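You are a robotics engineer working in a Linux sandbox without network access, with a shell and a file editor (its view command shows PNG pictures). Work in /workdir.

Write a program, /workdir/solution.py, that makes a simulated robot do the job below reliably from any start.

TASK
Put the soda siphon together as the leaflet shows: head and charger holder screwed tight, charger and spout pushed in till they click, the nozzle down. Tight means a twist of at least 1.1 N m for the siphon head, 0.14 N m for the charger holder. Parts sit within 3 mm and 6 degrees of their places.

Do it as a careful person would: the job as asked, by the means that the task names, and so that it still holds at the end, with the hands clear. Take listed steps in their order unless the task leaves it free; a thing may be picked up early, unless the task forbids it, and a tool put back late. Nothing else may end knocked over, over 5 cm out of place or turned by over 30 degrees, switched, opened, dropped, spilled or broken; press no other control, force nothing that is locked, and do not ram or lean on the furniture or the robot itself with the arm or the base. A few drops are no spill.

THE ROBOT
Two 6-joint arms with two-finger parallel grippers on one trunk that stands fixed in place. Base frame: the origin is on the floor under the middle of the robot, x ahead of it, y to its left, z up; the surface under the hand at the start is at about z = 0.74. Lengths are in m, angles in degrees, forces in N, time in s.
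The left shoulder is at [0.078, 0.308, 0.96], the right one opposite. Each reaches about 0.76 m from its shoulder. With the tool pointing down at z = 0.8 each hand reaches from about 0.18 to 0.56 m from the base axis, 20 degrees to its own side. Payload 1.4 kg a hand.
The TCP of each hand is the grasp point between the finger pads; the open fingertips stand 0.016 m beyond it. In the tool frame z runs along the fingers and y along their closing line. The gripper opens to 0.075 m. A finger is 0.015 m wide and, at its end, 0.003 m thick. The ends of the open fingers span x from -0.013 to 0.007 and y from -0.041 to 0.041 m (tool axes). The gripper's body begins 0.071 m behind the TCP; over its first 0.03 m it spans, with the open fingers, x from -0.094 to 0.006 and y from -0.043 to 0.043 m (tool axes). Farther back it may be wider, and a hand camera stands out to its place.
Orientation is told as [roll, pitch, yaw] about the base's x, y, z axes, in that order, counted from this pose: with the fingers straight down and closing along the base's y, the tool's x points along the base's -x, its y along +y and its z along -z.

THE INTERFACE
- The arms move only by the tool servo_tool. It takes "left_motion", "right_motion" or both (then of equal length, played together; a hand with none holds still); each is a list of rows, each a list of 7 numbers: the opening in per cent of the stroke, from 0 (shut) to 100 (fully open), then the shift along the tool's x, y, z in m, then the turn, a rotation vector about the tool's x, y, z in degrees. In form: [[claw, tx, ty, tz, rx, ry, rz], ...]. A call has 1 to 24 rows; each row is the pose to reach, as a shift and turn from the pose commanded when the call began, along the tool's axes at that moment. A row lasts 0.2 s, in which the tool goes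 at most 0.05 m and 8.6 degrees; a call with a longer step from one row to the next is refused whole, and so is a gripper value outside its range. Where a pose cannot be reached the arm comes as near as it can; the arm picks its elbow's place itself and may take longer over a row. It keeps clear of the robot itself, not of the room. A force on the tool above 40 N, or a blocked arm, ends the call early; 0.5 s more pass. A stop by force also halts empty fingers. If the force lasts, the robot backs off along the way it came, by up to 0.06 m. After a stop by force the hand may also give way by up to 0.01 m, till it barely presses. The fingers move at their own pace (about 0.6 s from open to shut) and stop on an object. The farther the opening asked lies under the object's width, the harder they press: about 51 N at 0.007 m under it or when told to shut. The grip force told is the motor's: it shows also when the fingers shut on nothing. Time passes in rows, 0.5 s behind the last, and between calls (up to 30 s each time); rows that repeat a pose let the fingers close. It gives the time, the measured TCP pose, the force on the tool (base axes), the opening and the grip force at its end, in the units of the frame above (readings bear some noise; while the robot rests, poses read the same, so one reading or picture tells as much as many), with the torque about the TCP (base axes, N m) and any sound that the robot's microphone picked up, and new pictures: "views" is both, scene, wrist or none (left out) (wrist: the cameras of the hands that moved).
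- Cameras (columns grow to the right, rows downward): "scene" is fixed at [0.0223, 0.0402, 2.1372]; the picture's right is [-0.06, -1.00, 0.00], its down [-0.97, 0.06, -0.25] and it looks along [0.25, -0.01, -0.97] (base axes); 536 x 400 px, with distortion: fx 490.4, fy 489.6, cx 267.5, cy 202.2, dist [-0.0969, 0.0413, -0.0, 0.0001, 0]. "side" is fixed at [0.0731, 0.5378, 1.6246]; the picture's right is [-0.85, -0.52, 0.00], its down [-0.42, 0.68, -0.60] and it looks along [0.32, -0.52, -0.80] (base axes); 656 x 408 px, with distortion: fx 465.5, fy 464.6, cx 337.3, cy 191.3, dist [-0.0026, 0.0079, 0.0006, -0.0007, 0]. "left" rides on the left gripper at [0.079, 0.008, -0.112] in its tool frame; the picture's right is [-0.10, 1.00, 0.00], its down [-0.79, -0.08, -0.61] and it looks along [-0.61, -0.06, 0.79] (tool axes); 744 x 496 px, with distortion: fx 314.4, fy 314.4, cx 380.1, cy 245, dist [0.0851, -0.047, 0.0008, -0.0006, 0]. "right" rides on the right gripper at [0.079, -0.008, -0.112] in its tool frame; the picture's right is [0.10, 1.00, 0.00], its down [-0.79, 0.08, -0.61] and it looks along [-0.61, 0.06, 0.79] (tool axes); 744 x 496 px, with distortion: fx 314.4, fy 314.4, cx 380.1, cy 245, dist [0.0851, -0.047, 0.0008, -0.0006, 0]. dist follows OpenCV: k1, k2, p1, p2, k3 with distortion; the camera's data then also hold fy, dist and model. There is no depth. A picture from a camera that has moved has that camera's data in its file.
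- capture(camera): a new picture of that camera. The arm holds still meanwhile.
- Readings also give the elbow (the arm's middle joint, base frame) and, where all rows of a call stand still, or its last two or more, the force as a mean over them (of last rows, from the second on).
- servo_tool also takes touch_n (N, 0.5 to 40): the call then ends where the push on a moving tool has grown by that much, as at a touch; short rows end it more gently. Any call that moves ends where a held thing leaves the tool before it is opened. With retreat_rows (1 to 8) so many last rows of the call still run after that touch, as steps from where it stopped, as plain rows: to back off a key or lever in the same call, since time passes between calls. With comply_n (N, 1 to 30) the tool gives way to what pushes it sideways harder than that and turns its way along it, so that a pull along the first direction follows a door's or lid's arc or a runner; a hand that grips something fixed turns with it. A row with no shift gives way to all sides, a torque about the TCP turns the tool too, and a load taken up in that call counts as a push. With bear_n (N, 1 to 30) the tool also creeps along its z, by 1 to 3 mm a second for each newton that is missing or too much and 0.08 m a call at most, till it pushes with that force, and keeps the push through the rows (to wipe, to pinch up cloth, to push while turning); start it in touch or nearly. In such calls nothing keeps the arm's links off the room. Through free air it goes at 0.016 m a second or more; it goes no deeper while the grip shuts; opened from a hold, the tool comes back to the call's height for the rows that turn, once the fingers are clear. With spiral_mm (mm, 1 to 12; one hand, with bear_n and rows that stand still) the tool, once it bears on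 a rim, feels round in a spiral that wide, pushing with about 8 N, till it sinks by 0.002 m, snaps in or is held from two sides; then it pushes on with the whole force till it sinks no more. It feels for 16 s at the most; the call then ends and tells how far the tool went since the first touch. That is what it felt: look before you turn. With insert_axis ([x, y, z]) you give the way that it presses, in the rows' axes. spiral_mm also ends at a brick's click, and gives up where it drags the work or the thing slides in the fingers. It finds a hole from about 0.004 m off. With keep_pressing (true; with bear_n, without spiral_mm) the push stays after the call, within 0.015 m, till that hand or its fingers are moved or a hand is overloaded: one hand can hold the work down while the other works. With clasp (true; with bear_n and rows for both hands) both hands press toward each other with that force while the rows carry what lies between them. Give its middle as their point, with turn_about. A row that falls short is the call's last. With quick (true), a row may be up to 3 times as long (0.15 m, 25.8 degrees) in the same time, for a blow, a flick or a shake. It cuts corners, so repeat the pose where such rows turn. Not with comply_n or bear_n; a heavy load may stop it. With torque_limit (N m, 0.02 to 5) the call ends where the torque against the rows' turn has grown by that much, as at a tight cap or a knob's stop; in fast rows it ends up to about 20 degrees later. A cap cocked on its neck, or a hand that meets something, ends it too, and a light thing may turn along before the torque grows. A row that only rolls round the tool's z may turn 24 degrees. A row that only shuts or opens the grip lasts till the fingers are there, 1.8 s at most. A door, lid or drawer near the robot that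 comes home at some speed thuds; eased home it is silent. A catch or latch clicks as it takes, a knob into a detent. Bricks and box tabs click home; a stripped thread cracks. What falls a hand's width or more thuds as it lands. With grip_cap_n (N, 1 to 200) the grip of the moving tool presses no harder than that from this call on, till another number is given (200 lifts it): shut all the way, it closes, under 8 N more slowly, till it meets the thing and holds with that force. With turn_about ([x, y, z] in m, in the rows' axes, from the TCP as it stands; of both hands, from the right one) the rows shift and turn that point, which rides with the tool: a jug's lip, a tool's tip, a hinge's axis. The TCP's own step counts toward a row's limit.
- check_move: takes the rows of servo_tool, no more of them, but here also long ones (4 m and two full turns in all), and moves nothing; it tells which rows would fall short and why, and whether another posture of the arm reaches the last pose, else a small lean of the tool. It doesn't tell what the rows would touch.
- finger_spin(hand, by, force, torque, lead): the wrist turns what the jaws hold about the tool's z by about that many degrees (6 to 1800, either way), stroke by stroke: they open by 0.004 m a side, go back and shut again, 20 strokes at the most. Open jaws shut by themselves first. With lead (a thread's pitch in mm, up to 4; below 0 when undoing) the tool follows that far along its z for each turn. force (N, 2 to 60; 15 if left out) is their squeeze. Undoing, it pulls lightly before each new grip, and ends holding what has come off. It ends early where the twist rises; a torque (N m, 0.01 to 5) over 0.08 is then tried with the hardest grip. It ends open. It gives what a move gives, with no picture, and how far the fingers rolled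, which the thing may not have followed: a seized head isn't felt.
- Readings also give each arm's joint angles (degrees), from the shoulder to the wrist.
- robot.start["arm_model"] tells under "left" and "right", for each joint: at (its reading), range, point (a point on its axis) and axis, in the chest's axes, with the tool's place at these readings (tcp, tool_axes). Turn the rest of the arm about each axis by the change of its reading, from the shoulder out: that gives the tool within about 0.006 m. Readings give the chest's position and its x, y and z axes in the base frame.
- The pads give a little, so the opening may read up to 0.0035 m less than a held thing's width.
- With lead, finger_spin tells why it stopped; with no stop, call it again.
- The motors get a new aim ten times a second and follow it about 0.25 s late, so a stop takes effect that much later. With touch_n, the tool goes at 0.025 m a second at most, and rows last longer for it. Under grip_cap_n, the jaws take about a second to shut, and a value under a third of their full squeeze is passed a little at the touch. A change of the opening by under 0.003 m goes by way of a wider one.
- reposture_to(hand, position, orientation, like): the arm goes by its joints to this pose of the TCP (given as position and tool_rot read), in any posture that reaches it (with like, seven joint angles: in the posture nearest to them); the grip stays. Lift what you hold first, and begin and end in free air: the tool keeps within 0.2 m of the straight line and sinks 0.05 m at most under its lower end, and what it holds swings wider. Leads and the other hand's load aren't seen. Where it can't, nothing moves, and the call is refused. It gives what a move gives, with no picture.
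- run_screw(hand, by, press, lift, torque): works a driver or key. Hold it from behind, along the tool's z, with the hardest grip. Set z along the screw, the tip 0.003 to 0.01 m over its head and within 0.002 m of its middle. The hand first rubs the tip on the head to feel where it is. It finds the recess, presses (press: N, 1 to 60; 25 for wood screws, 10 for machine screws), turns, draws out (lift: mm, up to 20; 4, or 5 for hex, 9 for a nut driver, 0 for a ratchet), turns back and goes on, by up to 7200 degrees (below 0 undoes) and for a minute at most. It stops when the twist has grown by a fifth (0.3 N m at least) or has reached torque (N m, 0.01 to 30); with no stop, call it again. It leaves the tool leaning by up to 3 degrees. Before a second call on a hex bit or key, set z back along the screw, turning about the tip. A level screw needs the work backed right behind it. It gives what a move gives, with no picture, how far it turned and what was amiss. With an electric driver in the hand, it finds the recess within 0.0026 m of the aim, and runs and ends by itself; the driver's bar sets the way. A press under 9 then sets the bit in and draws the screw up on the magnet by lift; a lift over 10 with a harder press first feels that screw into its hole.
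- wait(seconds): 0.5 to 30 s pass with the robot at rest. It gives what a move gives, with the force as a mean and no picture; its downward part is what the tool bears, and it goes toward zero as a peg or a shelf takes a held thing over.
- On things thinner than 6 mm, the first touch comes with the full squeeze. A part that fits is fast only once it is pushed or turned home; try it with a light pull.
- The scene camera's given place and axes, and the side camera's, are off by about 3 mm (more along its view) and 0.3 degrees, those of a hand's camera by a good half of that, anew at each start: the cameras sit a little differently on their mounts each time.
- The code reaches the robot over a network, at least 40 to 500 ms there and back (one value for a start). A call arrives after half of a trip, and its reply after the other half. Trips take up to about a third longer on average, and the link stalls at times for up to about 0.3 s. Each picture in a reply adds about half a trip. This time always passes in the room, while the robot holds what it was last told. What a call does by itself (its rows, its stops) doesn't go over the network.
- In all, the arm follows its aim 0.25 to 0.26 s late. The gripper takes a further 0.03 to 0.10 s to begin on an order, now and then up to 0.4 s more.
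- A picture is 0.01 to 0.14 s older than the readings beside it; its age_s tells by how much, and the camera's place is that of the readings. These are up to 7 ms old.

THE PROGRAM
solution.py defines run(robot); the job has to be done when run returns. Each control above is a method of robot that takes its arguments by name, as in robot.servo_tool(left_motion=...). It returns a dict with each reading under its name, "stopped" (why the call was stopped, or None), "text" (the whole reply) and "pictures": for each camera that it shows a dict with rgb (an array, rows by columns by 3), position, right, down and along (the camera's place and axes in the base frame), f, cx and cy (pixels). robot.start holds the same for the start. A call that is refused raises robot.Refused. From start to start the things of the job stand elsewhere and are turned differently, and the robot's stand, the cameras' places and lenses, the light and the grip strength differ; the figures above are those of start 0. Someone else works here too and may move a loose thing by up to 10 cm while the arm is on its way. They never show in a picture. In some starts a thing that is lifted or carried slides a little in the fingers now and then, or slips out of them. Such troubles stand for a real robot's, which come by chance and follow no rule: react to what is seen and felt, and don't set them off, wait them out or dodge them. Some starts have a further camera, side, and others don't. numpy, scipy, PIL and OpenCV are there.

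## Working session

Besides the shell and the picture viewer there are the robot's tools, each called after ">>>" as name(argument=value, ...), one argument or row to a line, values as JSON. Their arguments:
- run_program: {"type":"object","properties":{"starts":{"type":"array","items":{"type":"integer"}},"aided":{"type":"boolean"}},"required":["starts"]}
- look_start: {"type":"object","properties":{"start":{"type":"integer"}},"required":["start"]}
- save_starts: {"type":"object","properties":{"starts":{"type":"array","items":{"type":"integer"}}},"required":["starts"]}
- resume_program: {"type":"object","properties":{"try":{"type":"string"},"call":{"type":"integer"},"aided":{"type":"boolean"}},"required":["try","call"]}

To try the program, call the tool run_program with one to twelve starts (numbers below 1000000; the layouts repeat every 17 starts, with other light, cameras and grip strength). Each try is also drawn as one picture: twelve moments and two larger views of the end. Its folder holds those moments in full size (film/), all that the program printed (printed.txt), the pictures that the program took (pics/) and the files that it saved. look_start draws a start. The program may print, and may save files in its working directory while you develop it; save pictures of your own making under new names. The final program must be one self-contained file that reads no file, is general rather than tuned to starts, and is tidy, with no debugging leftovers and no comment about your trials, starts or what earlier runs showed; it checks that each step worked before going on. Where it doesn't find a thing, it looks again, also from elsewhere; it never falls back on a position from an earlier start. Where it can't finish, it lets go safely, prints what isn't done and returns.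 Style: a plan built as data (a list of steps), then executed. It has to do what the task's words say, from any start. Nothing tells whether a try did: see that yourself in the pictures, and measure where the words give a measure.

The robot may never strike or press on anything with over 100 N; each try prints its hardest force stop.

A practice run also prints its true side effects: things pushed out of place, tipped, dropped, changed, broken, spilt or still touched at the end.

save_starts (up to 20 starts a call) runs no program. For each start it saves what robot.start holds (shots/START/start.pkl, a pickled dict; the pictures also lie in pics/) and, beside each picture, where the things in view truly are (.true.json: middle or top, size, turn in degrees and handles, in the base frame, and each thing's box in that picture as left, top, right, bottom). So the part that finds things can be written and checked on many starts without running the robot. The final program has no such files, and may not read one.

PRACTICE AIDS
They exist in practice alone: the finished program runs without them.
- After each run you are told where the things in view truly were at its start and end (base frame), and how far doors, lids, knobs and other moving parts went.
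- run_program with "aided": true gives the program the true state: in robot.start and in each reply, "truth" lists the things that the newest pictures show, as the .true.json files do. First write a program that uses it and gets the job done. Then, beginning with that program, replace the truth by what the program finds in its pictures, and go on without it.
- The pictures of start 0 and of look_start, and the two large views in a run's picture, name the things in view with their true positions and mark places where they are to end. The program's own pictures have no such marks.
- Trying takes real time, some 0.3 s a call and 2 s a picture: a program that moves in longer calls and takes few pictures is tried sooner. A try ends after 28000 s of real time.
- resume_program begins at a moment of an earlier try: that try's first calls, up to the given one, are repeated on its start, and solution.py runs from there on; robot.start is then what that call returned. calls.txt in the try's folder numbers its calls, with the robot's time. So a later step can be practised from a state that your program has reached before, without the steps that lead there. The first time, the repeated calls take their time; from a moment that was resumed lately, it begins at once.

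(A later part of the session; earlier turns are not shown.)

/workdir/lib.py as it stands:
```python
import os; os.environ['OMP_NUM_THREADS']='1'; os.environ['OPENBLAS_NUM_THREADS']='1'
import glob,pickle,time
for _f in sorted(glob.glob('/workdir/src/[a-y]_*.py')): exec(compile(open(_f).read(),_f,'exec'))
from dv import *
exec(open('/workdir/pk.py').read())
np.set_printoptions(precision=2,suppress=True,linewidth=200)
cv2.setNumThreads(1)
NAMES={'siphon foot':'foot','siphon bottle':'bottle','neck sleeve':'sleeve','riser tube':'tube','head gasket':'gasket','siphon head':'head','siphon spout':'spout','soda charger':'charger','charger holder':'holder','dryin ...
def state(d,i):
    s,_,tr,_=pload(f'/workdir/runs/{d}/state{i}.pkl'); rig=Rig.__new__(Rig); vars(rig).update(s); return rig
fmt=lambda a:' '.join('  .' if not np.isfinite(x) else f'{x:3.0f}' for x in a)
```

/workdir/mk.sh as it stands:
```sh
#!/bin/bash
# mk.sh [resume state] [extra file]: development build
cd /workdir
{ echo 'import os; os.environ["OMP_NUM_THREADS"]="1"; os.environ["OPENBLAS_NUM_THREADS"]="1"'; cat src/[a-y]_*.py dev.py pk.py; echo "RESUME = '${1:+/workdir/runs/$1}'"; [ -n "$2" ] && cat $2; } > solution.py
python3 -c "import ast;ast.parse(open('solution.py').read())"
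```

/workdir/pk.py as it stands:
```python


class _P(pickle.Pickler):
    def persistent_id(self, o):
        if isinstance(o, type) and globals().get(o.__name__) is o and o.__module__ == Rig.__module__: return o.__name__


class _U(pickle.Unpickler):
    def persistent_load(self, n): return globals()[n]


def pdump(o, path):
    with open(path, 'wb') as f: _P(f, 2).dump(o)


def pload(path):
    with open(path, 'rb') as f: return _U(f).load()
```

>>> run_program(
  starts=[9,10],
  aided=true,
)

```text
start 9: the program ran to its end; ended at 243 s after 132 calls; force stops 0; side effects: none; picture: runs/026_start9/film.png
truly, at the start (base frame, m): siphon foot middle [0.353, -0.092, 0.751], turned -178.0 degrees; siphon bottle middle [0.427, 0.233, 0.822], turned 85.0 degrees; neck sleeve middle [0.356, 0.059, 0.768], turned 2.0 degrees; riser tube middle [0.474, 0.074, 0.75], turned 96.0 degrees; head gasket middle [0.452, 0.011, 0.743], turned -97.0 degrees; siphon head middle [0.501, -0.13, 0.774], turned -139.0 degrees; siphon spout middle [0.392, -0.32, 0.778], turned -90.0 degrees; soda charger middle [0.494, -0.406, 0.772], turned 161.0 degrees; charger holder middle [0.327, -0.415, 0.777], turned 116.0 degrees; ice block middle [0.31, 0.47, 0.757], turned -96.0 degrees; drying block middle [0.39, -0.27, 0.76], turned -90.0 degrees; gold strainer lid middle [0.415, 0.43, 0.764], turned -90.0 degrees; ice dish middle [0.31, 0.5, 0.744], turned -90.0 degrees; ice block middle [0.31, 0.53, 0.757], turned -82.0 degrees; gold shaker tin middle [0.415, 0.535, 0.795], turned -90.0 degrees; gold shaker cap middle [0.51, 0.43, 0.751], turned -90.0 degrees
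truly, at the end (base frame, m): siphon foot middle [0.353, -0.092, 0.751], turned -178.0 degrees; siphon bottle middle [0.427, 0.233, 0.822], turned 85.0 degrees; neck sleeve middle [0.356, 0.059, 0.768], turned 2.0 degrees; riser tube middle [0.474, 0.074, 0.75], turned 96.0 degrees; head gasket middle [0.452, 0.011, 0.743], turned -97.0 degrees; siphon head middle [0.501, -0.13, 0.774], turned -139.0 degrees; siphon spout middle [0.392, -0.32, 0.778], turned -90.0 degrees; soda charger middle [0.494, -0.406, 0.772], turned 161.0 degrees; charger holder middle [0.327, -0.415, 0.777], turned 116.0 degrees; leaflet middle [0.694, -0.07, 0.873], turned -90.0 degrees; ice block middle [0.31, 0.47, 0.757], turned -96.0 degrees; gold strainer lid middle [0.415, 0.43, 0.764], turned -90.0 degrees; ice dish middle [0.31, 0.5, 0.744], turned -90.0 degrees; ice block middle [0.31, 0.53, 0.757], turned -82.0 degrees; drying block middle [0.39, -0.27, 0.76], turned -90.0 degrees; gold shaker tin middle [0.415, 0.535, 0.795], turned -90.0 degrees

start 10: the program ran to its end; ended at 246 s after 132 calls; force stops 0; side effects: none; picture: runs/026_start10/film.png
truly, at the start (base frame, m): siphon foot middle [0.361, 0.085, 0.751], turned 22.0 degrees; siphon bottle middle [0.492, 0.141, 0.822], turned 92.0 degrees; neck sleeve middle [0.396, 0.19, 0.768], turned -155.0 degrees; riser tube middle [0.495, 0.04, 0.75], turned -43.0 degrees; head gasket middle [0.44, 0.304, 0.743], turned 43.0 degrees; siphon head middle [0.47, -0.118, 0.774], turned -6.0 degrees; siphon spout middle [0.362, -0.187, 0.778], turned -63.0 degrees; soda charger middle [0.443, -0.287, 0.772], turned -155.0 degrees; charger holder middle [0.531, -0.214, 0.777], turned 125.0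 degrees; garnish tin middle [0.245, -0.49, 0.752], turned -90.0 degrees; syrup flask middle [0.316, -0.575, 0.751], turned -93.0 degrees; gin flask middle [0.176, -0.574, 0.751], turned -86.0 degrees; blue pizza box inner wall middle [0.245, -0.684, 0.741], turned to 0.0 degrees (shut 90.0, open 0.0); drying block middle [0.337, -0.143, 0.76], turned -63.0 degrees; blue pizza box wall top middle [0.245, -0.712, 0.741], turned to -0.0 degrees (shut 90.0, open 0.0); leaflet middle [0.641, 0.037, 0.873], turned -90.0 degrees
truly, at the end (base frame, m): siphon foot middle [0.361, 0.085, 0.751], turned 22.0 degrees; siphon bottle middle [0.492, 0.141, 0.822], turned 92.0 degrees; neck sleeve middle [0.396, 0.19, 0.768], turned -155.0 degrees; riser tube middle [0.495, 0.04, 0.75], turned -43.0 degrees; head gasket middle [0.44, 0.304, 0.743], turned 43.0 degrees; siphon head middle [0.47, -0.118, 0.774], turned -6.0 degrees; siphon spout middle [0.362, -0.187, 0.778], turned -63.0 degrees; soda charger middle [0.443, -0.287, 0.772], turned -155.0 degrees; charger holder middle [0.531, -0.214, 0.777], turned 125.0 degrees; leaflet middle [0.641, 0.037, 0.873], turned -90.0 degrees; drying block middle [0.337, -0.143, 0.76], turned -63.0 degrees; gold strainer lid middle [0.365, 0.53, 0.764], turned -90.0 degrees; ice block middle [0.26, 0.57, 0.757], turned -96.0 degrees; ice dish middle [0.26, 0.6, 0.744], turned -90.0 degrees; ice block middle [0.26, 0.63, 0.757], turned -82.0 degrees; gold shaker cap middle [0.46, 0.53, 0.751], turned -90.0 degrees
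truly, parts that move: blue pizza box inner wall turns from 90 (shut) to 0 (open) degrees: 0 at the start, 0 to 0 on the way, 0 at the end; blue pizza box wall top turns from 90 (shut) to 0 (open) degrees: -0 at the start, -0 to -0 on the way, -0 at the end
```

```bash
cd /workdir; cat > t29.py <<'E'
from lib import *
for d in ('026_start9','026_start10'):
    out=pload(f'runs/{d}/fr.pkl'); print(d)
    for base in (0,64):
        o=out[base:base+64]
        lag=np.array([c-q for _,_,_,c,q in o]); dq=np.array([q-q0 for _,_,q0,c,q in o]); dc=np.array([c-c0 for _,c0,q0,c,q in o])
        for a in (0,6): print(o[a][0],'+',lag[a+2:a+6:2].mean(0),'-',lag[a+3:a+6:2].mean(0),'band',(lag[a+2:a+6:2].mean(0)-lag[a+3:a+6:2].mean(0))/2)
        for a in (12,28):
            h=np.array([(-1)**(k//2) for k in range(16)])[:,None]; ref=np.where(h>0,lag[10],lag[11]); e=(ref-lag[a:a+16])*h
            print(o[a][0],'rev over',e[0::2].mean(0),'sd',e[0::2].std(0),' cont',e[1::2].mean(0),'sd',e[1::2].std(0))
        for a in (44,54): print(o[a][0],'lag',lag[a:a+10].mean(0),'sd',lag[a:a+10].std(0))
E
python3 t29.py
```

```text
026_start9
band2 + [0.39 0.16 0.52 0.98 0.45 0.73] - [-0.17 -0.76 -1.23 -0.12 -0.66 -0.48] band [0.28 0.46 0.88 0.55 0.55 0.6 ]
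band6 + [0.35 0.79 0.63 0.63 0.42 0.66] - [-0.37 -0.94 -0.98 -0.71 -0.6  -0.45] band [0.36 0.87 0.81 0.67 0.51 0.56]
small1 rev over [ 0.03 -0.01  0.02  0.17  0.03 -0.07] sd [0.19 0.21 0.36 0.27 0.09 0.14]  cont [-0.1  -0.05  0.04 -0.07  0.02 -0.11] sd [0.21 0.18 0.26 0.19 0.14 0.13]
small4 rev over [ 0.   -0.13  0.14  0.01 -0.   -0.06] sd [0.07 0.11 0.24 0.2  0.16 0.09]  cont [-0.15 -0.14  0.23 -0.13 -0.04 -0.18] sd [0.14 0.14 0.14 0.18 0.12 0.08]
ilc2 lag [0.37 0.6  0.57 0.75 0.48 0.71] sd [0.2  0.21 0.42 0.25 0.08 0.18]
ilc5 lag [0.4  0.79 0.66 0.67 0.5  0.74] sd [0.14 0.29 0.33 0.18 0.16 0.19]
band2 + [ 0.25  1.19 -0.13  1.06  0.51  0.82] - [-0.09 -0.69 -1.53 -0.31 -0.7  -0.7 ] band [0.17 0.94 0.7  0.69 0.61 0.76]
band6 + [0.37 1.25 0.41 0.88 0.55 0.69] - [-0.31 -1.15 -1.21 -0.46 -0.72 -0.65] band [0.34 1.2  0.81 0.67 0.63 0.67]
small1 rev over [-0.03 -0.05  0.22 -0.01 -0.04 -0.11] sd [0.11 0.24 0.73 0.25 0.16 0.13]  cont [-0.1   0.01  0.04  0.01 -0.01  0.04] sd [0.16 0.28 0.38 0.18 0.18 0.16]
small4 rev over [-0.03 -0.08  0.06  0.01  0.07  0.02] sd [0.09 0.19 0.26 0.19 0.19 0.16]  cont [-0.04 -0.16  0.27 -0.1   0.12 -0.01] sd [0.1  0.16 0.26 0.17 0.11 0.08]
ilc2 lag [0.44 1.15 0.29 0.93 0.55 0.72] sd [0.19 0.29 0.5  0.33 0.13 0.22]
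ilc5 lag [0.48 1.3  0.07 1.16 0.52 0.7 ] sd [0.13 0.26 0.33 0.18 0.12 0.12]
026_start10
band2 + [-0.15  0.72  0.48  0.34  0.48  0.33] - [-0.4  -0.74 -0.23 -0.9  -0.79 -0.84] band [0.12 0.73 0.35 0.62 0.63 0.59]
band6 + [0.27 1.02 0.52 0.61 0.54 0.65] - [-0.26 -1.1  -0.67 -0.9  -0.79 -0.55] band [0.26 1.06 0.59 0.76 0.67 0.6 ]
small1 rev over [-0.04 -0.12  0.33  0.05 -0.03 -0.14] sd [0.15 0.23 0.37 0.2  0.15 0.19]  cont [-0.07 -0.2   0.35 -0.04  0.   -0.07] sd [0.14 0.12 0.3  0.17 0.1  0.18]
small4 rev over [ 0.11 -0.08  0.26  0.07  0.07 -0.05] sd [0.09 0.21 0.31 0.19 0.1  0.1 ]  cont [-0.11 -0.11  0.24  0.03 -0.03 -0.07] sd [0.13 0.19 0.29 0.23 0.17 0.07]
ilc2 lag [0.3  0.58 0.84 0.41 0.55 0.63] sd [0.23 0.2  0.37 0.23 0.13 0.19]
ilc5 lag [0.28 0.81 0.57 0.6  0.57 0.47] sd [0.09 0.12 0.24 0.16 0.11 0.16]
band2 + [0.13 1.13 0.28 0.46 0.5  0.69] - [ 0.05 -1.43 -0.28 -1.33 -0.9  -0.52] band [0.04 1.28 0.28 0.89 0.7  0.6 ]
band6 + [0.52 1.23 0.17 1.04 0.73 0.76] - [-0.14 -1.54 -0.8  -0.83 -0.53 -0.45] band [0.33 1.38 0.48 0.93 0.63 0.6 ]
small1 rev over [ 0.05  0.06  0.05  0.07 -0.04  0.03] sd [0.12 0.23 0.41 0.56 0.16 0.14]  cont [-0.05  0.08  0.03 -0.   -0.13 -0.07] sd [0.14 0.25 0.26 0.34 0.21 0.22]
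small4 rev over [-0.    0.11 -0.1   0.18 -0.13 -0.12] sd [0.14 0.31 0.37 0.33 0.22 0.09]  cont [-0.05  0.27 -0.1   0.34 -0.07 -0.05] sd [0.16 0.25 0.28 0.22 0.15 0.1 ]
ilc2 lag [ 0.16  1.34 -0.13  1.03  0.47  0.57] sd [0.15 0.33 0.46 0.34 0.15 0.19]
ilc5 lag [0.29 1.28 0.11 1.08 0.45 0.56] sd [0.12 0.25 0.46 0.25 0.11 0.09]
```

```bash
cd /workdir && ./mk.sh && wc -l src/*.py && cat src/a_geom.py src/c_arm.py src/g_space.py
```

```text
   329 src/a_geom.py
    64 src/b_shapes.py
    84 src/c_arm.py
   190 src/d_belief.py
   259 src/e_vision.py
   250 src/f_find.py
   131 src/g_space.py
   224 src/h_motion.py
   327 src/i_plan.py
   430 src/j_job.py
    42 src/k_main.py
  2330 total
import copy
import dataclasses
import functools
import itertools

import cv2
import numpy as np
from numpy.lib.stride_tricks import sliding_window_view
from scipy.sparse.csgraph import dijkstra
from scipy.spatial import ConvexHull
from scipy.spatial.distance import cdist
from scipy.spatial.transform import Rotation

MM = 0.001
X, Y, Z = np.eye(3)


# ---------------------------------------------------------------- geometry

def dot(a, b):
    return np.einsum("...i,...i", a, b)


def cross(a, b):
    return a[..., [1, 2, 0]] * b[..., [2, 0, 1]] - a[..., [2, 0, 1]] * b[..., [1, 2, 0]]


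def norm(v):
    return np.sqrt(dot(v, v))


def unit(v):
    v = np.asarray(v, float)
    return v / np.maximum(norm(v), 1e-12)[..., None]


def skew(v):
    return cross(np.eye(3), np.asarray(v, float)[..., None, :])


def rot_exp(w):
    angle, K = norm(w)[..., None, None], skew(unit(w))
    return np.eye(3) + np.sin(angle) * K + (1 - np.cos(angle)) * K @ K


def rot_log(R):
    return Rotation.from_matrix(R.reshape(-1, 3, 3)).as_rotvec().reshape(R.shape[:-1])


def turn(axis, degrees):
    return rot_exp(unit(axis) * np.radians(degrees)[..., None])


def angle_about(axis, a, b):
    """The turn about the axis that brings a toward b, in radians."""
    return np.arctan2(dot(axis, cross(a, b)), dot(a, b) - dot(a, axis) * dot(b, axis))


def degrees_between(a, b):
    return np.degrees(np.arctan2(norm(cross(a, b)), dot(a, b)))


def pose(p=(0, 0, 0), R=np.eye(3)):
    T = np.zeros(np.broadcast_shapes(np.shape(p)[:-1], np.shape(R)[:-2]) + (4, 4))
    T[..., :3, :3], T[..., :3, 3], T[..., 3, 3] = R, p, 1
    return T


def origin(T):
    return T[..., :3, 3]


def axes(T):
    return T[..., :3, :3]


def rotate(R, v):
    return (R @ np.asarray(v, float)[..., None])[..., 0]


def inverse(T):
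    R = np.swapaxes(axes(T), -1, -2)
    return pose(-rotate(R, origin(T)), R)


def apply(T, points):
    """Points given in the axes of T (or of each T), in the axes that T is given in."""
    points = np.asarray(points, float)
    if points.ndim == 1:
        return rotate(axes(T), points) + origin(T)
    return points @ np.swapaxes(axes(T), -1, -2) + origin(T)[..., None, :]


def shifted(T, by):
    return pose(origin(T) + by, axes(T))


def nudged(T, twist):
    """T shifted by twist[:3] and turned about its own origin by twist[3:]."""
    return pose(origin(T) + twist[..., :3], rot_exp(twist[..., 3:]) @ axes(T))


def twist_to(A, B):
    return np.concatenate([origin(B) - origin(A), rot_log(axes(B) @ np.swapaxes(axes(A), -1, -2))], -1)


def carry(lever):
    """Maps a twist about a point to the same twist about point + lever."""
    M = np.eye(6)
    M[:3, 3:] = -skew(lever)
    return M


def both(R):
    """Turns both halves of a twist."""
    return np.kron(np.eye(2), R)


def spread(mm, degrees):
    """The covariance of a twist with these standard deviations."""
    return np.diag(np.r_[np.broadcast_to(mm, 3) * MM, np.radians(np.broadcast_to(degrees, 3))] ** 2)


def orthonormal(R):
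    u, _, vt = np.linalg.svd(R)
    return u @ vt


class Lens:
    """A pinhole camera with OpenCV's distortion."""

    def __init__(self, picture):
        self.f = np.array([picture["f"], picture.get("fy", picture["f"])], float)
        self.c = np.array([picture["cx"], picture["cy"]], float)
        self.dist = np.array(picture.get("dist", np.zeros(5)), float)
        self.size = np.array(picture["rgb"].shape[1::-1])

    def pixels(self, points):
        """Pixels of points given in the camera's axes; far outside where they cannot show."""
        depth = points[..., 2]
        x, y = (points[..., i] / np.maximum(depth, 1e-6) for i in (0, 1))
        k1, k2, p1, p2, k3 = self.dist
        r2 = x * x + y * y
        unseen = (depth < 0.01) | (r2 > 1.9)
        r2 = np.minimum(r2, 1.9)
        gain = 1 + r2 * (k1 + r2 * (k2 + r2 * k3))
        uv = np.stack([x * gain + 2 * p1 * x * y + p2 * (r2 + 2 * x * x),
                       y * gain + 2 * p2 * x * y + p1 * (r2 + 2 * y * y)], -1) * self.f + self.c
        uv[unseen] = -1000.0
        return uv

    def rays(self, uv):
        K = np.array([[self.f[0], 0, self.c[0]], [0, self.f[1], self.c[1]], [0, 0, 1]])
        xy = cv2.undistortPoints(np.asarray(uv, float).reshape(-1, 1, 2), K, self.dist)[:, 0]
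        return unit(np.c_[xy, np.ones(len(xy))])

    def inside(self, uv, margin=0):
        return np.all((uv >= margin) & (uv <= self.size - 1 - margin), axis=-1)


# ---------------------------------------------------------------- shapes

def spaced(counts):
    """Spreads so many points over each of some lines: the line and the share of the way for each point."""
    counts = counts.astype(int)
    which = np.repeat(np.arange(len(counts)), counts)
    return which, (np.arange(len(which)) - (np.cumsum(counts) - counts)[which] + 0.5) / counts[which]


class Lathe:
    """A solid of revolution. The profile lists (radius, height, surface) in mm, from the bottom
    outwards and up; each surface is that of the face which ends at its point."""

    def __init__(self, profile, origin=(0, 0, 0), axis=Z):
        self.rz = np.array([p[:2] for p in profile], float) * MM
        self.surface = np.array([SURFACES.index(p[2]) for p in profile[1:]])
        self.origin, self.axis = np.array(origin, float) * MM, unit(axis)

    def rim_points(self, count=12):
        across = unit(cross(self.axis, X if abs(self.axis[0]) < 0.9 else Y))
        a = np.linspace(0, 2 * np.pi, count, endpoint=False)
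        ring = np.outer(np.cos(a), across) + np.outer(np.sin(a), cross(self.axis, across))
        return np.vstack([self.origin + z * self.axis + r * ring for r, z in self.rz])

    def filling(self):
        """Balls along the axis, each as wide as the solid is there, and points round its widest rim."""
        low, high = self.rz[:, 1].min(), self.rz[:, 1].max()
        heights = np.linspace(low, high, int((high - low) / 0.011) + 2)
        inner = np.minimum(heights - low, high - heights)
        outer = [self.rz[np.argmin(np.abs(self.rz[:, 1] - z) - self.rz[:, 0]), 0] for z in heights]
        balls = np.c_[self.origin + heights[:, None] * self.axis, np.minimum(inner, outer)]
        rims = self.rim_points(10).reshape(-1, 10, 3)[[1, self.rz[:, 0].argmax()]].reshape(-1, 3)
        return np.vstack([balls, np.c_[rims, np.zeros(len(rims))]])

    def distance(self, points):
        """Signed distance from the surface."""
        height = (points - self.origin) @ self.axis
        rho = norm(points - self.origin - height[:, None] * self.axis)
        starts, spans = self.rz[:-1], np.diff(self.rz, axis=0)
        offset = np.c_[rho, height][:, None] - starts
        gap = norm(offset - np.clip(dot(offset, spans) / dot(spans, spans), 0, 1)[..., None] * spans).min(1)
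        share = offset[..., 1] / np.where(spans[:, 1] == 0, 1e-12, spans[:, 1])
        crossings = ((share >= 0) & (share < 1) & (share * spans[:, 0] > offset[..., 0])).sum(1)
        return np.where(crossings % 2, -gap, gap)

    def cast(self, eye, rays):
        """Distance and surface of each ray's first hit."""
        e = eye - self.origin
        ez, dz = e @ self.axis, (rays @ self.axis)[:, None]
        r0, z0 = self.rz[:-1].T
        dr, dh = np.diff(self.rz, axis=0).T
        dh = np.where(np.abs(dh) < 2e-5, 2e-5, dh)
        slope = dr / dh
        b0, b1 = r0 + slope * (ez - z0), slope * dz
        a = 1 - dz * dz - b1 * b1
        b = (rays @ e)[:, None] - ez * dz - b0 * b1
        disc = b * b - a * (e @ e - ez * ez - b0 * b0)
        root = np.sqrt(np.maximum(disc, 0))
        best = np.full(disc.shape, np.inf)
        for sign in (-1, 1):
            t = (sign * root - b) / np.where(np.abs(a) < 1e-12, 1e-12, a)
            s = (ez + t * dz - z0) / dh
            best = np.where((disc > 0) & (t > 0) & (s >= 0) & (s <= 1), np.minimum(best, t), best)
        return best.min(1), self.surface[best.argmin(1)]

    def edges(self, eye, spacing):
        """Points on the creases and on the outline as seen from the eye, with their tangents."""
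        e = eye - self.origin
        height = e @ self.axis
        out = e - height * self.axis
        rho, e1 = max(norm(out), 1e-6), unit(out)
        frame = np.array([e1, cross(self.axis, e1), self.axis])
        rings = self.rz[self.rz[:, 0] > 0]
        which, share = spaced(np.maximum(12, 2 * np.pi * rings[:, 0] / spacing))
        (r, z), cos, sin = rings[which].T, np.cos(2 * np.pi * share), np.sin(2 * np.pi * share)
        points, tangents = [np.c_[r * cos, r * sin, z]], [np.c_[-sin, cos, 0 * z]]
        starts, spans = self.rz[:-1], np.diff(self.rz, axis=0)
        facing = (starts[:, 0] + spans[:, 0] / np.where(spans[:, 1] == 0, 1e-9, spans[:, 1]) * (height - starts[:, 1])) / rho
        which, share = spaced(np.maximum(1, norm(spans) / spacing) * (np.abs(facing) < 1))
        (r, z), (dr, dz), cos = (starts[which] + share[:, None] * spans[which]).T, spans[which].T, facing[which]
        for sin in np.sqrt(1 - cos * cos) * [[-1], [1]]:
            points.append(np.c_[r * cos, r * sin, z])
            tangents.append(unit(np.c_[dr * cos, dr * sin, dz]))
        return np.vstack(points) @ frame + self.origin, np.vstack(tangents) @ frame


class Hull:
    """The convex hull of some corners, given in mm."""

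    def __init__(self, corners, surface):
        self.corners = np.array(corners, float) * MM
        hull = ConvexHull(self.corners)
        self.planes, self.surface = hull.equations, SURFACES.index(surface)
        self.lines = np.array([self.corners[np.delete(hull.simplices[i], k)]
                               for i in range(len(hull.simplices)) for k, j in enumerate(hull.neighbors[i])
                               if j > i and self.planes[i, :3] @ self.planes[j, :3] < 0.999])
        self.planes = np.unique(self.planes.round(8), axis=0)

    def rim_points(self):
        return self.corners

    def filling(self):
        points = np.vstack([self.corners, self.edges(None, 0.025)[0]])
        return np.c_[points, np.zeros(len(points))]

    def distance(self, points):
        """Signed distance from the surface; a little short of it off the edges."""
        return (points @ self.planes[:, :3].T + self.planes[:, 3]).max(1)

    def cast(self, eye, rays):
        rate = rays @ self.planes[:, :3].T
        t = -(self.planes[:, :3] @ eye + self.planes[:, 3]) / np.where(np.abs(rate) < 1e-12, 1e-12, rate)
        enter = np.where(rate < 0, t, -np.inf).max(1)
        leave = np.where(rate < 0, np.inf, t).min(1)
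        return np.where((enter < leave) & (enter > 0), enter, np.inf), np.full(len(rays), self.surface)

    def edges(self, eye, spacing):
        spans = self.lines[:, 1] - self.lines[:, 0]
        which, share = spaced(np.maximum(1, norm(spans) / spacing))
        return self.lines[which, 0] + share[:, None] * spans[which], unit(spans)[which]


def ball_around(points):
    centre = (points.min(0) + points.max(0)) / 2
    return np.r_[centre, norm(points - centre).max() * 1.05]


class Shape:
    """Some solids that move as one. The blanks hide what is behind them but give no edges."""

    def __init__(self, *solids, blanks=()):
        self.solids, self.blanks = solids, tuple(blanks)
        rims = [s.rim_points() for s in self.solids + self.blanks]
        self.balls = np.array([ball_around(points) for points in rims])
        *self.centre, self.radius = ball_around(np.vstack(rims))
        self.filling = np.vstack([s.filling() for s in self.solids + self.blanks])

    def gap(self, T, centres, radii, far):
        """How far some balls are from the shape at the pose T, up to far."""
        gap = np.full(centres.shape[:-1], far)
        radii = np.broadcast_to(radii, gap.shape)
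        chosen = np.nonzero(norm(centres - apply(T, self.centre)) < self.radius + far + radii)
        if len(chosen[0]):
            points = apply(inverse(T), centres[chosen])
            gap[chosen] = np.min([s.distance(points) for s in self.solids + self.blanks], 0) - radii[chosen]
        return gap

    def cast(self, T, rays):
        """Distance and surface of the first hit of rays from the origin, with the shape at the pose T."""
        eye, rays = origin(inverse(T)), rays @ axes(T)
        depth, surface = np.full(len(rays), np.inf), np.zeros(len(rays), int)
        towards = self.balls[:, :3] - eye
        clear = dot(towards, towards) - self.balls[:, 3] ** 2
        near = (towards @ rays.T > np.sqrt(np.abs(clear))[:, None]) | (clear < 0)[:, None]
        for i in np.flatnonzero(near.any(1)):
            chosen = np.flatnonzero(near[i])
            d, s = (self.solids + self.blanks)[i].cast(eye, rays[chosen])
            nearer = d < depth[chosen]
            depth[chosen[nearer]], surface[chosen[nearer]] = d[nearer], s[nearer]
        return depth, surface

    def edges(self, eye, spacing):
        points, tangents = zip(*(s.edges(eye, spacing) for s in self.solids))
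        return np.vstack(points), np.vstack(tangents)


def box(xs, ys, zs):
    return [(x, y, z) for x in xs for y in ys for z in zs]



# ---------------------------------------------------------------- the arms' joints

SIDES = ("left", "right")
OTHER = {"left": "right", "right": "left"}
OUTWARD = {"left": 1, "right": -1}
JOINTS = [0, 1, 3, 4, 5, 6]
DOWN = np.diag([-1.0, 1.0, -1.0])
WRIST = np.array([-44, 0, -166]) * MM
HAND_WEIGHT_AT = np.array([-40, 0, -120]) * MM


def read_pose(reply, side):
    R = Rotation.from_euler("xyz", reply[side + "_tool_rot"], degrees=True).as_matrix()
    return pose(reply[side + "_position"], R @ DOWN)


class Chain:
    """An arm as its readings count it. All methods take one posture or many."""

    def __init__(self, start, side):
        model = start["arm_model"][side]
        chest = pose(start["chest position"], orthonormal(np.transpose(start["chest axes"])))
        self.side = side
        self.zero, self.limits = np.radians(model["at"])[JOINTS], np.radians(model["range"])[JOINTS]
        self.points = apply(chest, np.array(model["point"])[JOINTS])
        self.axes = unit(np.array(model["axis"])[JOINTS]) @ axes(chest).T
        self.tool = chest @ pose(model["tcp"], orthonormal(np.transpose(model["tool_axes"])))
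        self.spins = np.zeros((6, 4, 4))
        self.spins[:, :3, :3], self.spins[:, :3, 3] = skew(self.axes), cross(self.points, self.axes)

    def frames(self, q):
        """The tool's pose, and the joints' axes and points."""
        angle = (q - self.zero)[..., None, None]
        steps = np.eye(4) + np.sin(angle) * self.spins + (1 - np.cos(angle)) * (self.spins @ self.spins)
        for i in range(1, 6):
            steps[..., i, :, :] = steps[..., i - 1, :, :] @ steps[..., i, :, :]
        R = axes(steps)
        return steps[..., 5, :, :] @ self.tool, rotate(R, self.axes), rotate(R, self.points) + origin(steps)

    def jacobian(self, q):
        T, along, points = self.frames(q)
        return T, np.swapaxes(np.concatenate([cross(along, origin(T)[..., None, :] - points), along], -1), -1, -2)

    def levers(self, q):
        """The lever of the hand's weight about each joint."""
        T, along, points = self.frames(q)
        return dot(cross(apply(T, HAND_WEIGHT_AT)[..., None, :] - points, -Z), along)

    def refine(self, q, goal, rounds=2, damping=1e-3):
        weight = np.array([1, 1, 1, 0.15, 0.15, 0.15])
        for _ in range(rounds):
            T, J = self.jacobian(q)
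            Jt = np.swapaxes(J, -1, -2) * weight ** 2
            step = rotate(np.linalg.inv(Jt @ J + damping ** 2 * np.eye(6)) @ Jt, twist_to(T, goal))
            q = q + np.clip(step, -0.05, 0.05)
        return q

    def solve(self, goal):
        """The elbow-up posture for a pose of the tool, and by how many metres the arm could reach farther."""
        a, p = self.axes, self.points
        wrist0, wrist = apply(self.tool, WRIST), apply(goal, WRIST)
        swing = angle_about(a[0], wrist0 - p[0], wrist - p[0])
        back = rot_exp(-swing[..., None] * a[0])
        wrist, R = rotate(back, wrist - p[0]) + p[0], back @ axes(goal)
        pitch = angle_about(a[1], self.tool[:3, 2], R[..., 2])
        R = rot_exp(-pitch[..., None] * a[1]) @ R
        yaw = angle_about(a[4], self.tool[:3, 2], R[..., 2])
        roll = angle_about(a[5], self.tool[:3, 0], (rot_exp(-yaw[..., None] * a[4]) @ R)[..., 0])
        span = wrist - rotate(rot_exp(pitch[..., None] * a[1]), wrist0 - p[3]) - p[1]
        upper, fore = p[2] - p[1], p[3] - p[2]
        cos = (norm(span) ** 2 - upper @ upper - fore @ fore) / (2 * norm(upper) * norm(fore))
        elbow = np.arccos(np.clip(cos, -1, 1)) - angle_about(a[1], upper, fore)
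        lift = angle_about(a[1], upper + rotate(rot_exp(elbow[..., None] * a[1]), fore), span)
        q = self.zero + np.stack([swing, lift, elbow, pitch - lift - elbow, yaw, roll], -1)
        middle = self.limits.mean(1)
        q = (q - middle + np.pi) % (2 * np.pi) - np.pi + middle
        return self.refine(q, goal, 1, 0.01), norm(upper) + norm(fore) - norm(span)

    def read(self, reply):
        """The joint angles, sharpened by the finer reading of the tool's place."""
        q = np.radians(reply[self.side + "_joint angles"])[JOINTS]
        return self.refine(q, read_pose(reply, self.side), 1, 0.06)


# ---------------------------------------------------------------- keeping clear

# Balls (x, y, z, radius) in mm that fill a finger, with y counted from its inner face, and the rest of the hand.
FINGER_BALLS = np.array([
    (-4, 1.3, 14.5, 1.6), (4, 1.3, 14.5, 1.6), (-8.5, 2, 8, 2.2), (3, 2.4, 8, 2.5), (-13.5, 2.5, 0, 2.7), (-5, 3, 0, 3),
    (2, 3.3, 0, 3.3), (-19, 3, -9, 3.2), (-9, 3.8, -9, 4), (1, 4.4, -9, 4.5), (-26, 4, -20, 4.5), (-13, 5, -20, 5.3),
    (-1, 6.5, -20, 6.5), (-36, 5, -33, 5.3), (-20, 7, -33, 7.2), (-3, 9, -33, 9), (-55, 7, -51, 7.5), (-38, 8, -48, 8.5),
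    (-22, 10, -48, 10), (-5, 13, -48, 12), (-84, 13, -65, 10), (-62, 13, -63, 11), (-36, 13, -61, 12), (-6, 14, -61, 12)])
BODY_BALLS = np.array([(x, y, -67, 8) for x in (-6, -30) for y in (-24, -8, 8, 24)]
                      + [(x, y, -89, 20) for x in (-16, -44, -74) for y in (-25, 0, 25)]
                      + [(-44, 0, -118, 33), (-44, 0, -150, 35), (15, 0, -125, 13), (48, 0, -125, 13)])
HAND_BALLS = 2 * len(FINGER_BALLS) + len(BODY_BALLS) + 1
PLATE = Shape(Hull(box((-150, 162), (-440, 440), (798, 857)), "hand"))
SURROUNDINGS = Shape(*(Hull(box((-500, 300), (side * near, side * 1200), (-100, top)), "none")
                       for side in (-1, 1) for near, top in ((465, 60), (550, 130))),
                     *(Hull(box((-20, 300), (side * 480, side * 1200), (0, 270)), "none") for side in (-1, 1)),
                     Hull(box((190, 400), (-1200, 1200), (-100, 1000)), "none"))


def hand_balls(side, width):
    finger = FINGER_BALLS + [0, width / 2 / MM, 0, 0]
    return np.vstack([finger, finger * [1, -1, 1, 1], BODY_BALLS, (87, 8 * OUTWARD[side], -122, 23)]) * MM


def robot_balls(belief, side, q, width, load=None):
    """Centres and radii of balls that fill an arm in these postures: the hand, its load, then the links."""
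    T, joints = belief.arm_at(side, q)
    balls = hand_balls(side, width)
    if load is not None:
        shape, local = load
        balls = np.vstack([balls, np.c_[apply(local, shape.filling[:, :3]), shape.filling[:, 3]]])
    wrist = apply(T, WRIST)
    motor = wrist + unit(joints[..., 4, :] - wrist) * 50 * MM
    line = lambda a, b, n: [joints[..., a, :] + s * (joints[..., b, :] - joints[..., a, :]) for s in np.arange(n) / n]
    links = np.stack([wrist, motor, (motor + joints[..., 3, :]) / 2] + line(3, 2, 6) + line(2, 1, 5), -2)
    radii = np.r_[balls[:, 3], np.array([36, 38, 38, 42] + [36] * 5 + [50] + [40] * 4) * MM]
    return np.concatenate([apply(T, balls[:, :3]), links], -2), radii


class Room:
    """The clearances of one arm, with a given opening and load, from everything else."""
    FAR = 0.05

    def __init__(self, belief, widths, side, width=None, without=()):
        self.belief, self.side, self.width = belief, side, widths[side] if width is None else width
        carried = {s: belief.load(s) for s in SIDES}
        loads = {s: (SHAPES[n], belief.local[n]) if n and n not in without else None for s, n in carried.items()}
        self.load = loads[side]
        self.shapes = {n: (SHAPES[n], belief.pose(n)) for n in belief.things()
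                       if n not in without and n not in carried.values()}
        self.shapes["plate"] = PLATE, np.eye(4)
        if "leaflet" in belief.local:
            self.shapes["surroundings"] = SURROUNDINGS, pose(origin(belief.pose("leaflet")))
        other = OTHER[side]
        self.other = robot_balls(belief, other, belief.q[other], widths[other], loads[other])
        self.names = list(self.shapes) + ["table", "arm"]

    def gaps(self, q):
        """For each posture, the gap to each of self.names; at most FAR."""
        centres, radii = robot_balls(self.belief, self.side, np.atleast_2d(q), self.width, self.load)
        gaps = [shape.gap(T, centres, radii, self.FAR).min(1) for shape, T in self.shapes.values()]
        gaps.append((centres[..., 2] - radii).min(1) - TABLE)
        theirs, sizes = self.other
        reach = (radii + self.FAR)[:, None]
        near = ((centres > (theirs.T - sizes).min(1) - reach) & (centres < (theirs.T + sizes).max(1) + reach)).all(-1)
        apart = np.full(near.shape, np.inf)
        apart[near] = (cdist(centres[near], theirs) - sizes).min(1)
        gaps.append((apart - radii).min(1))
        return np.minimum(np.transpose(gaps), self.FAR)

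    def needs(self, usual, **special):
        """Gaps to keep, in mm: the usual one, or a special one from things named."""
        return np.array([special.get(name, usual + {"arm": 8, "plate": 4}.get(name, 0)) for name in self.names]) * MM


def joint_line(a, b, degrees=2.0):
    count = int(np.degrees(norm((b - a) * [1, 1, 1, 0.6, 0.6, 0.4])) / degrees) + 1
    return a + np.arange(1, count + 1)[:, None] / count * (b - a)


def effort(a, b):
    return np.degrees(norm((b - a) * [1, 1, 1, 0.6, 0.6, 0.4]))


def tool_turns(tilts, azimuths, rolls=(0,)):
    """Turns of the tool: leaning from straight down toward an azimuth, then rolled about the fingers."""
    tilt, azimuth, roll = (a.ravel() for a in np.meshgrid(tilts, azimuths, rolls, indexing="ij"))
    return turn(Z, azimuth) @ turn(Y, -tilt) @ DOWN @ turn(Z, roll)


def route(room, start, goal):
    """Postures that lead clear from one posture to another, or None."""
    belief, side = room.belief, room.side
    ends = belief.arm_at(side, np.array([start, goal]))[0]

    def stations(q, T):
        shifts = [Z * up for up in (0.04, 0.08, 0.13, 0.19)] + [-T[:3, 2] * back + Z * up for back in (0.05, 0.1)
                                                                for up in (0, 0.06)]
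        postures, room_left = belief.posture(side, shifted(T, np.array(shifts)))
        raised = q + np.radians([(0, -12, 0, 0, 0, 0), (0, 0, -18, 0, 0, 0), (0, -20, -10, 10, 0, 0)])
        return [q, *postures[room_left > 1], *np.clip(raised, *(belief.chains[side].limits + [0.03, -0.03]).T)]

    places = np.array([(x, y * OUTWARD[side], z) for x in (0.26, 0.38) for y in (0.12, 0.25, 0.38) for z in (1.0, 1.1)])
    hubs, room_left = belief.posture(side, pose(places[:, None], tool_turns([10, 40], [0])).reshape(-1, 4, 4))
    nodes = np.array([start, goal, *stations(start, ends[0])[1:], *stations(goal, ends[1])[1:], *hubs[room_left > 1]])
    at_ends = room.gaps(np.array([start, goal]))
    for margin in (22, 12, 5):
        full = room.needs(margin)
        needs = lambda q: np.minimum(full, np.min(at_ends[:, None] - 1.5 * MM + 0.3 * MM * np.array(
            [effort(q, start), effort(q, goal)])[..., None], 0))
        usable = (room.gaps(nodes) >= needs(nodes)).all(1)
        cost = np.where(usable & usable[:, None], effort(nodes, nodes[:, None]) + 6, 0)
        cleared = set()
        for _ in range(120):
            before = dijkstra(cost, indices=0, return_predecessors=True)[1]
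            if before[1] < 0:
                break
            chain = [1]
            while chain[0]:
                chain.insert(0, before[chain[0]])
            for a, b in set(zip(chain, chain[1:])) - cleared:
                line = joint_line(nodes[a], nodes[b])
                if (room.gaps(line) < needs(line)).any():
                    cost[a, b] = cost[b, a] = 0
                    break
                cleared.add((a, b))
            else:
                return nodes[chain[1:]]
    return None
```

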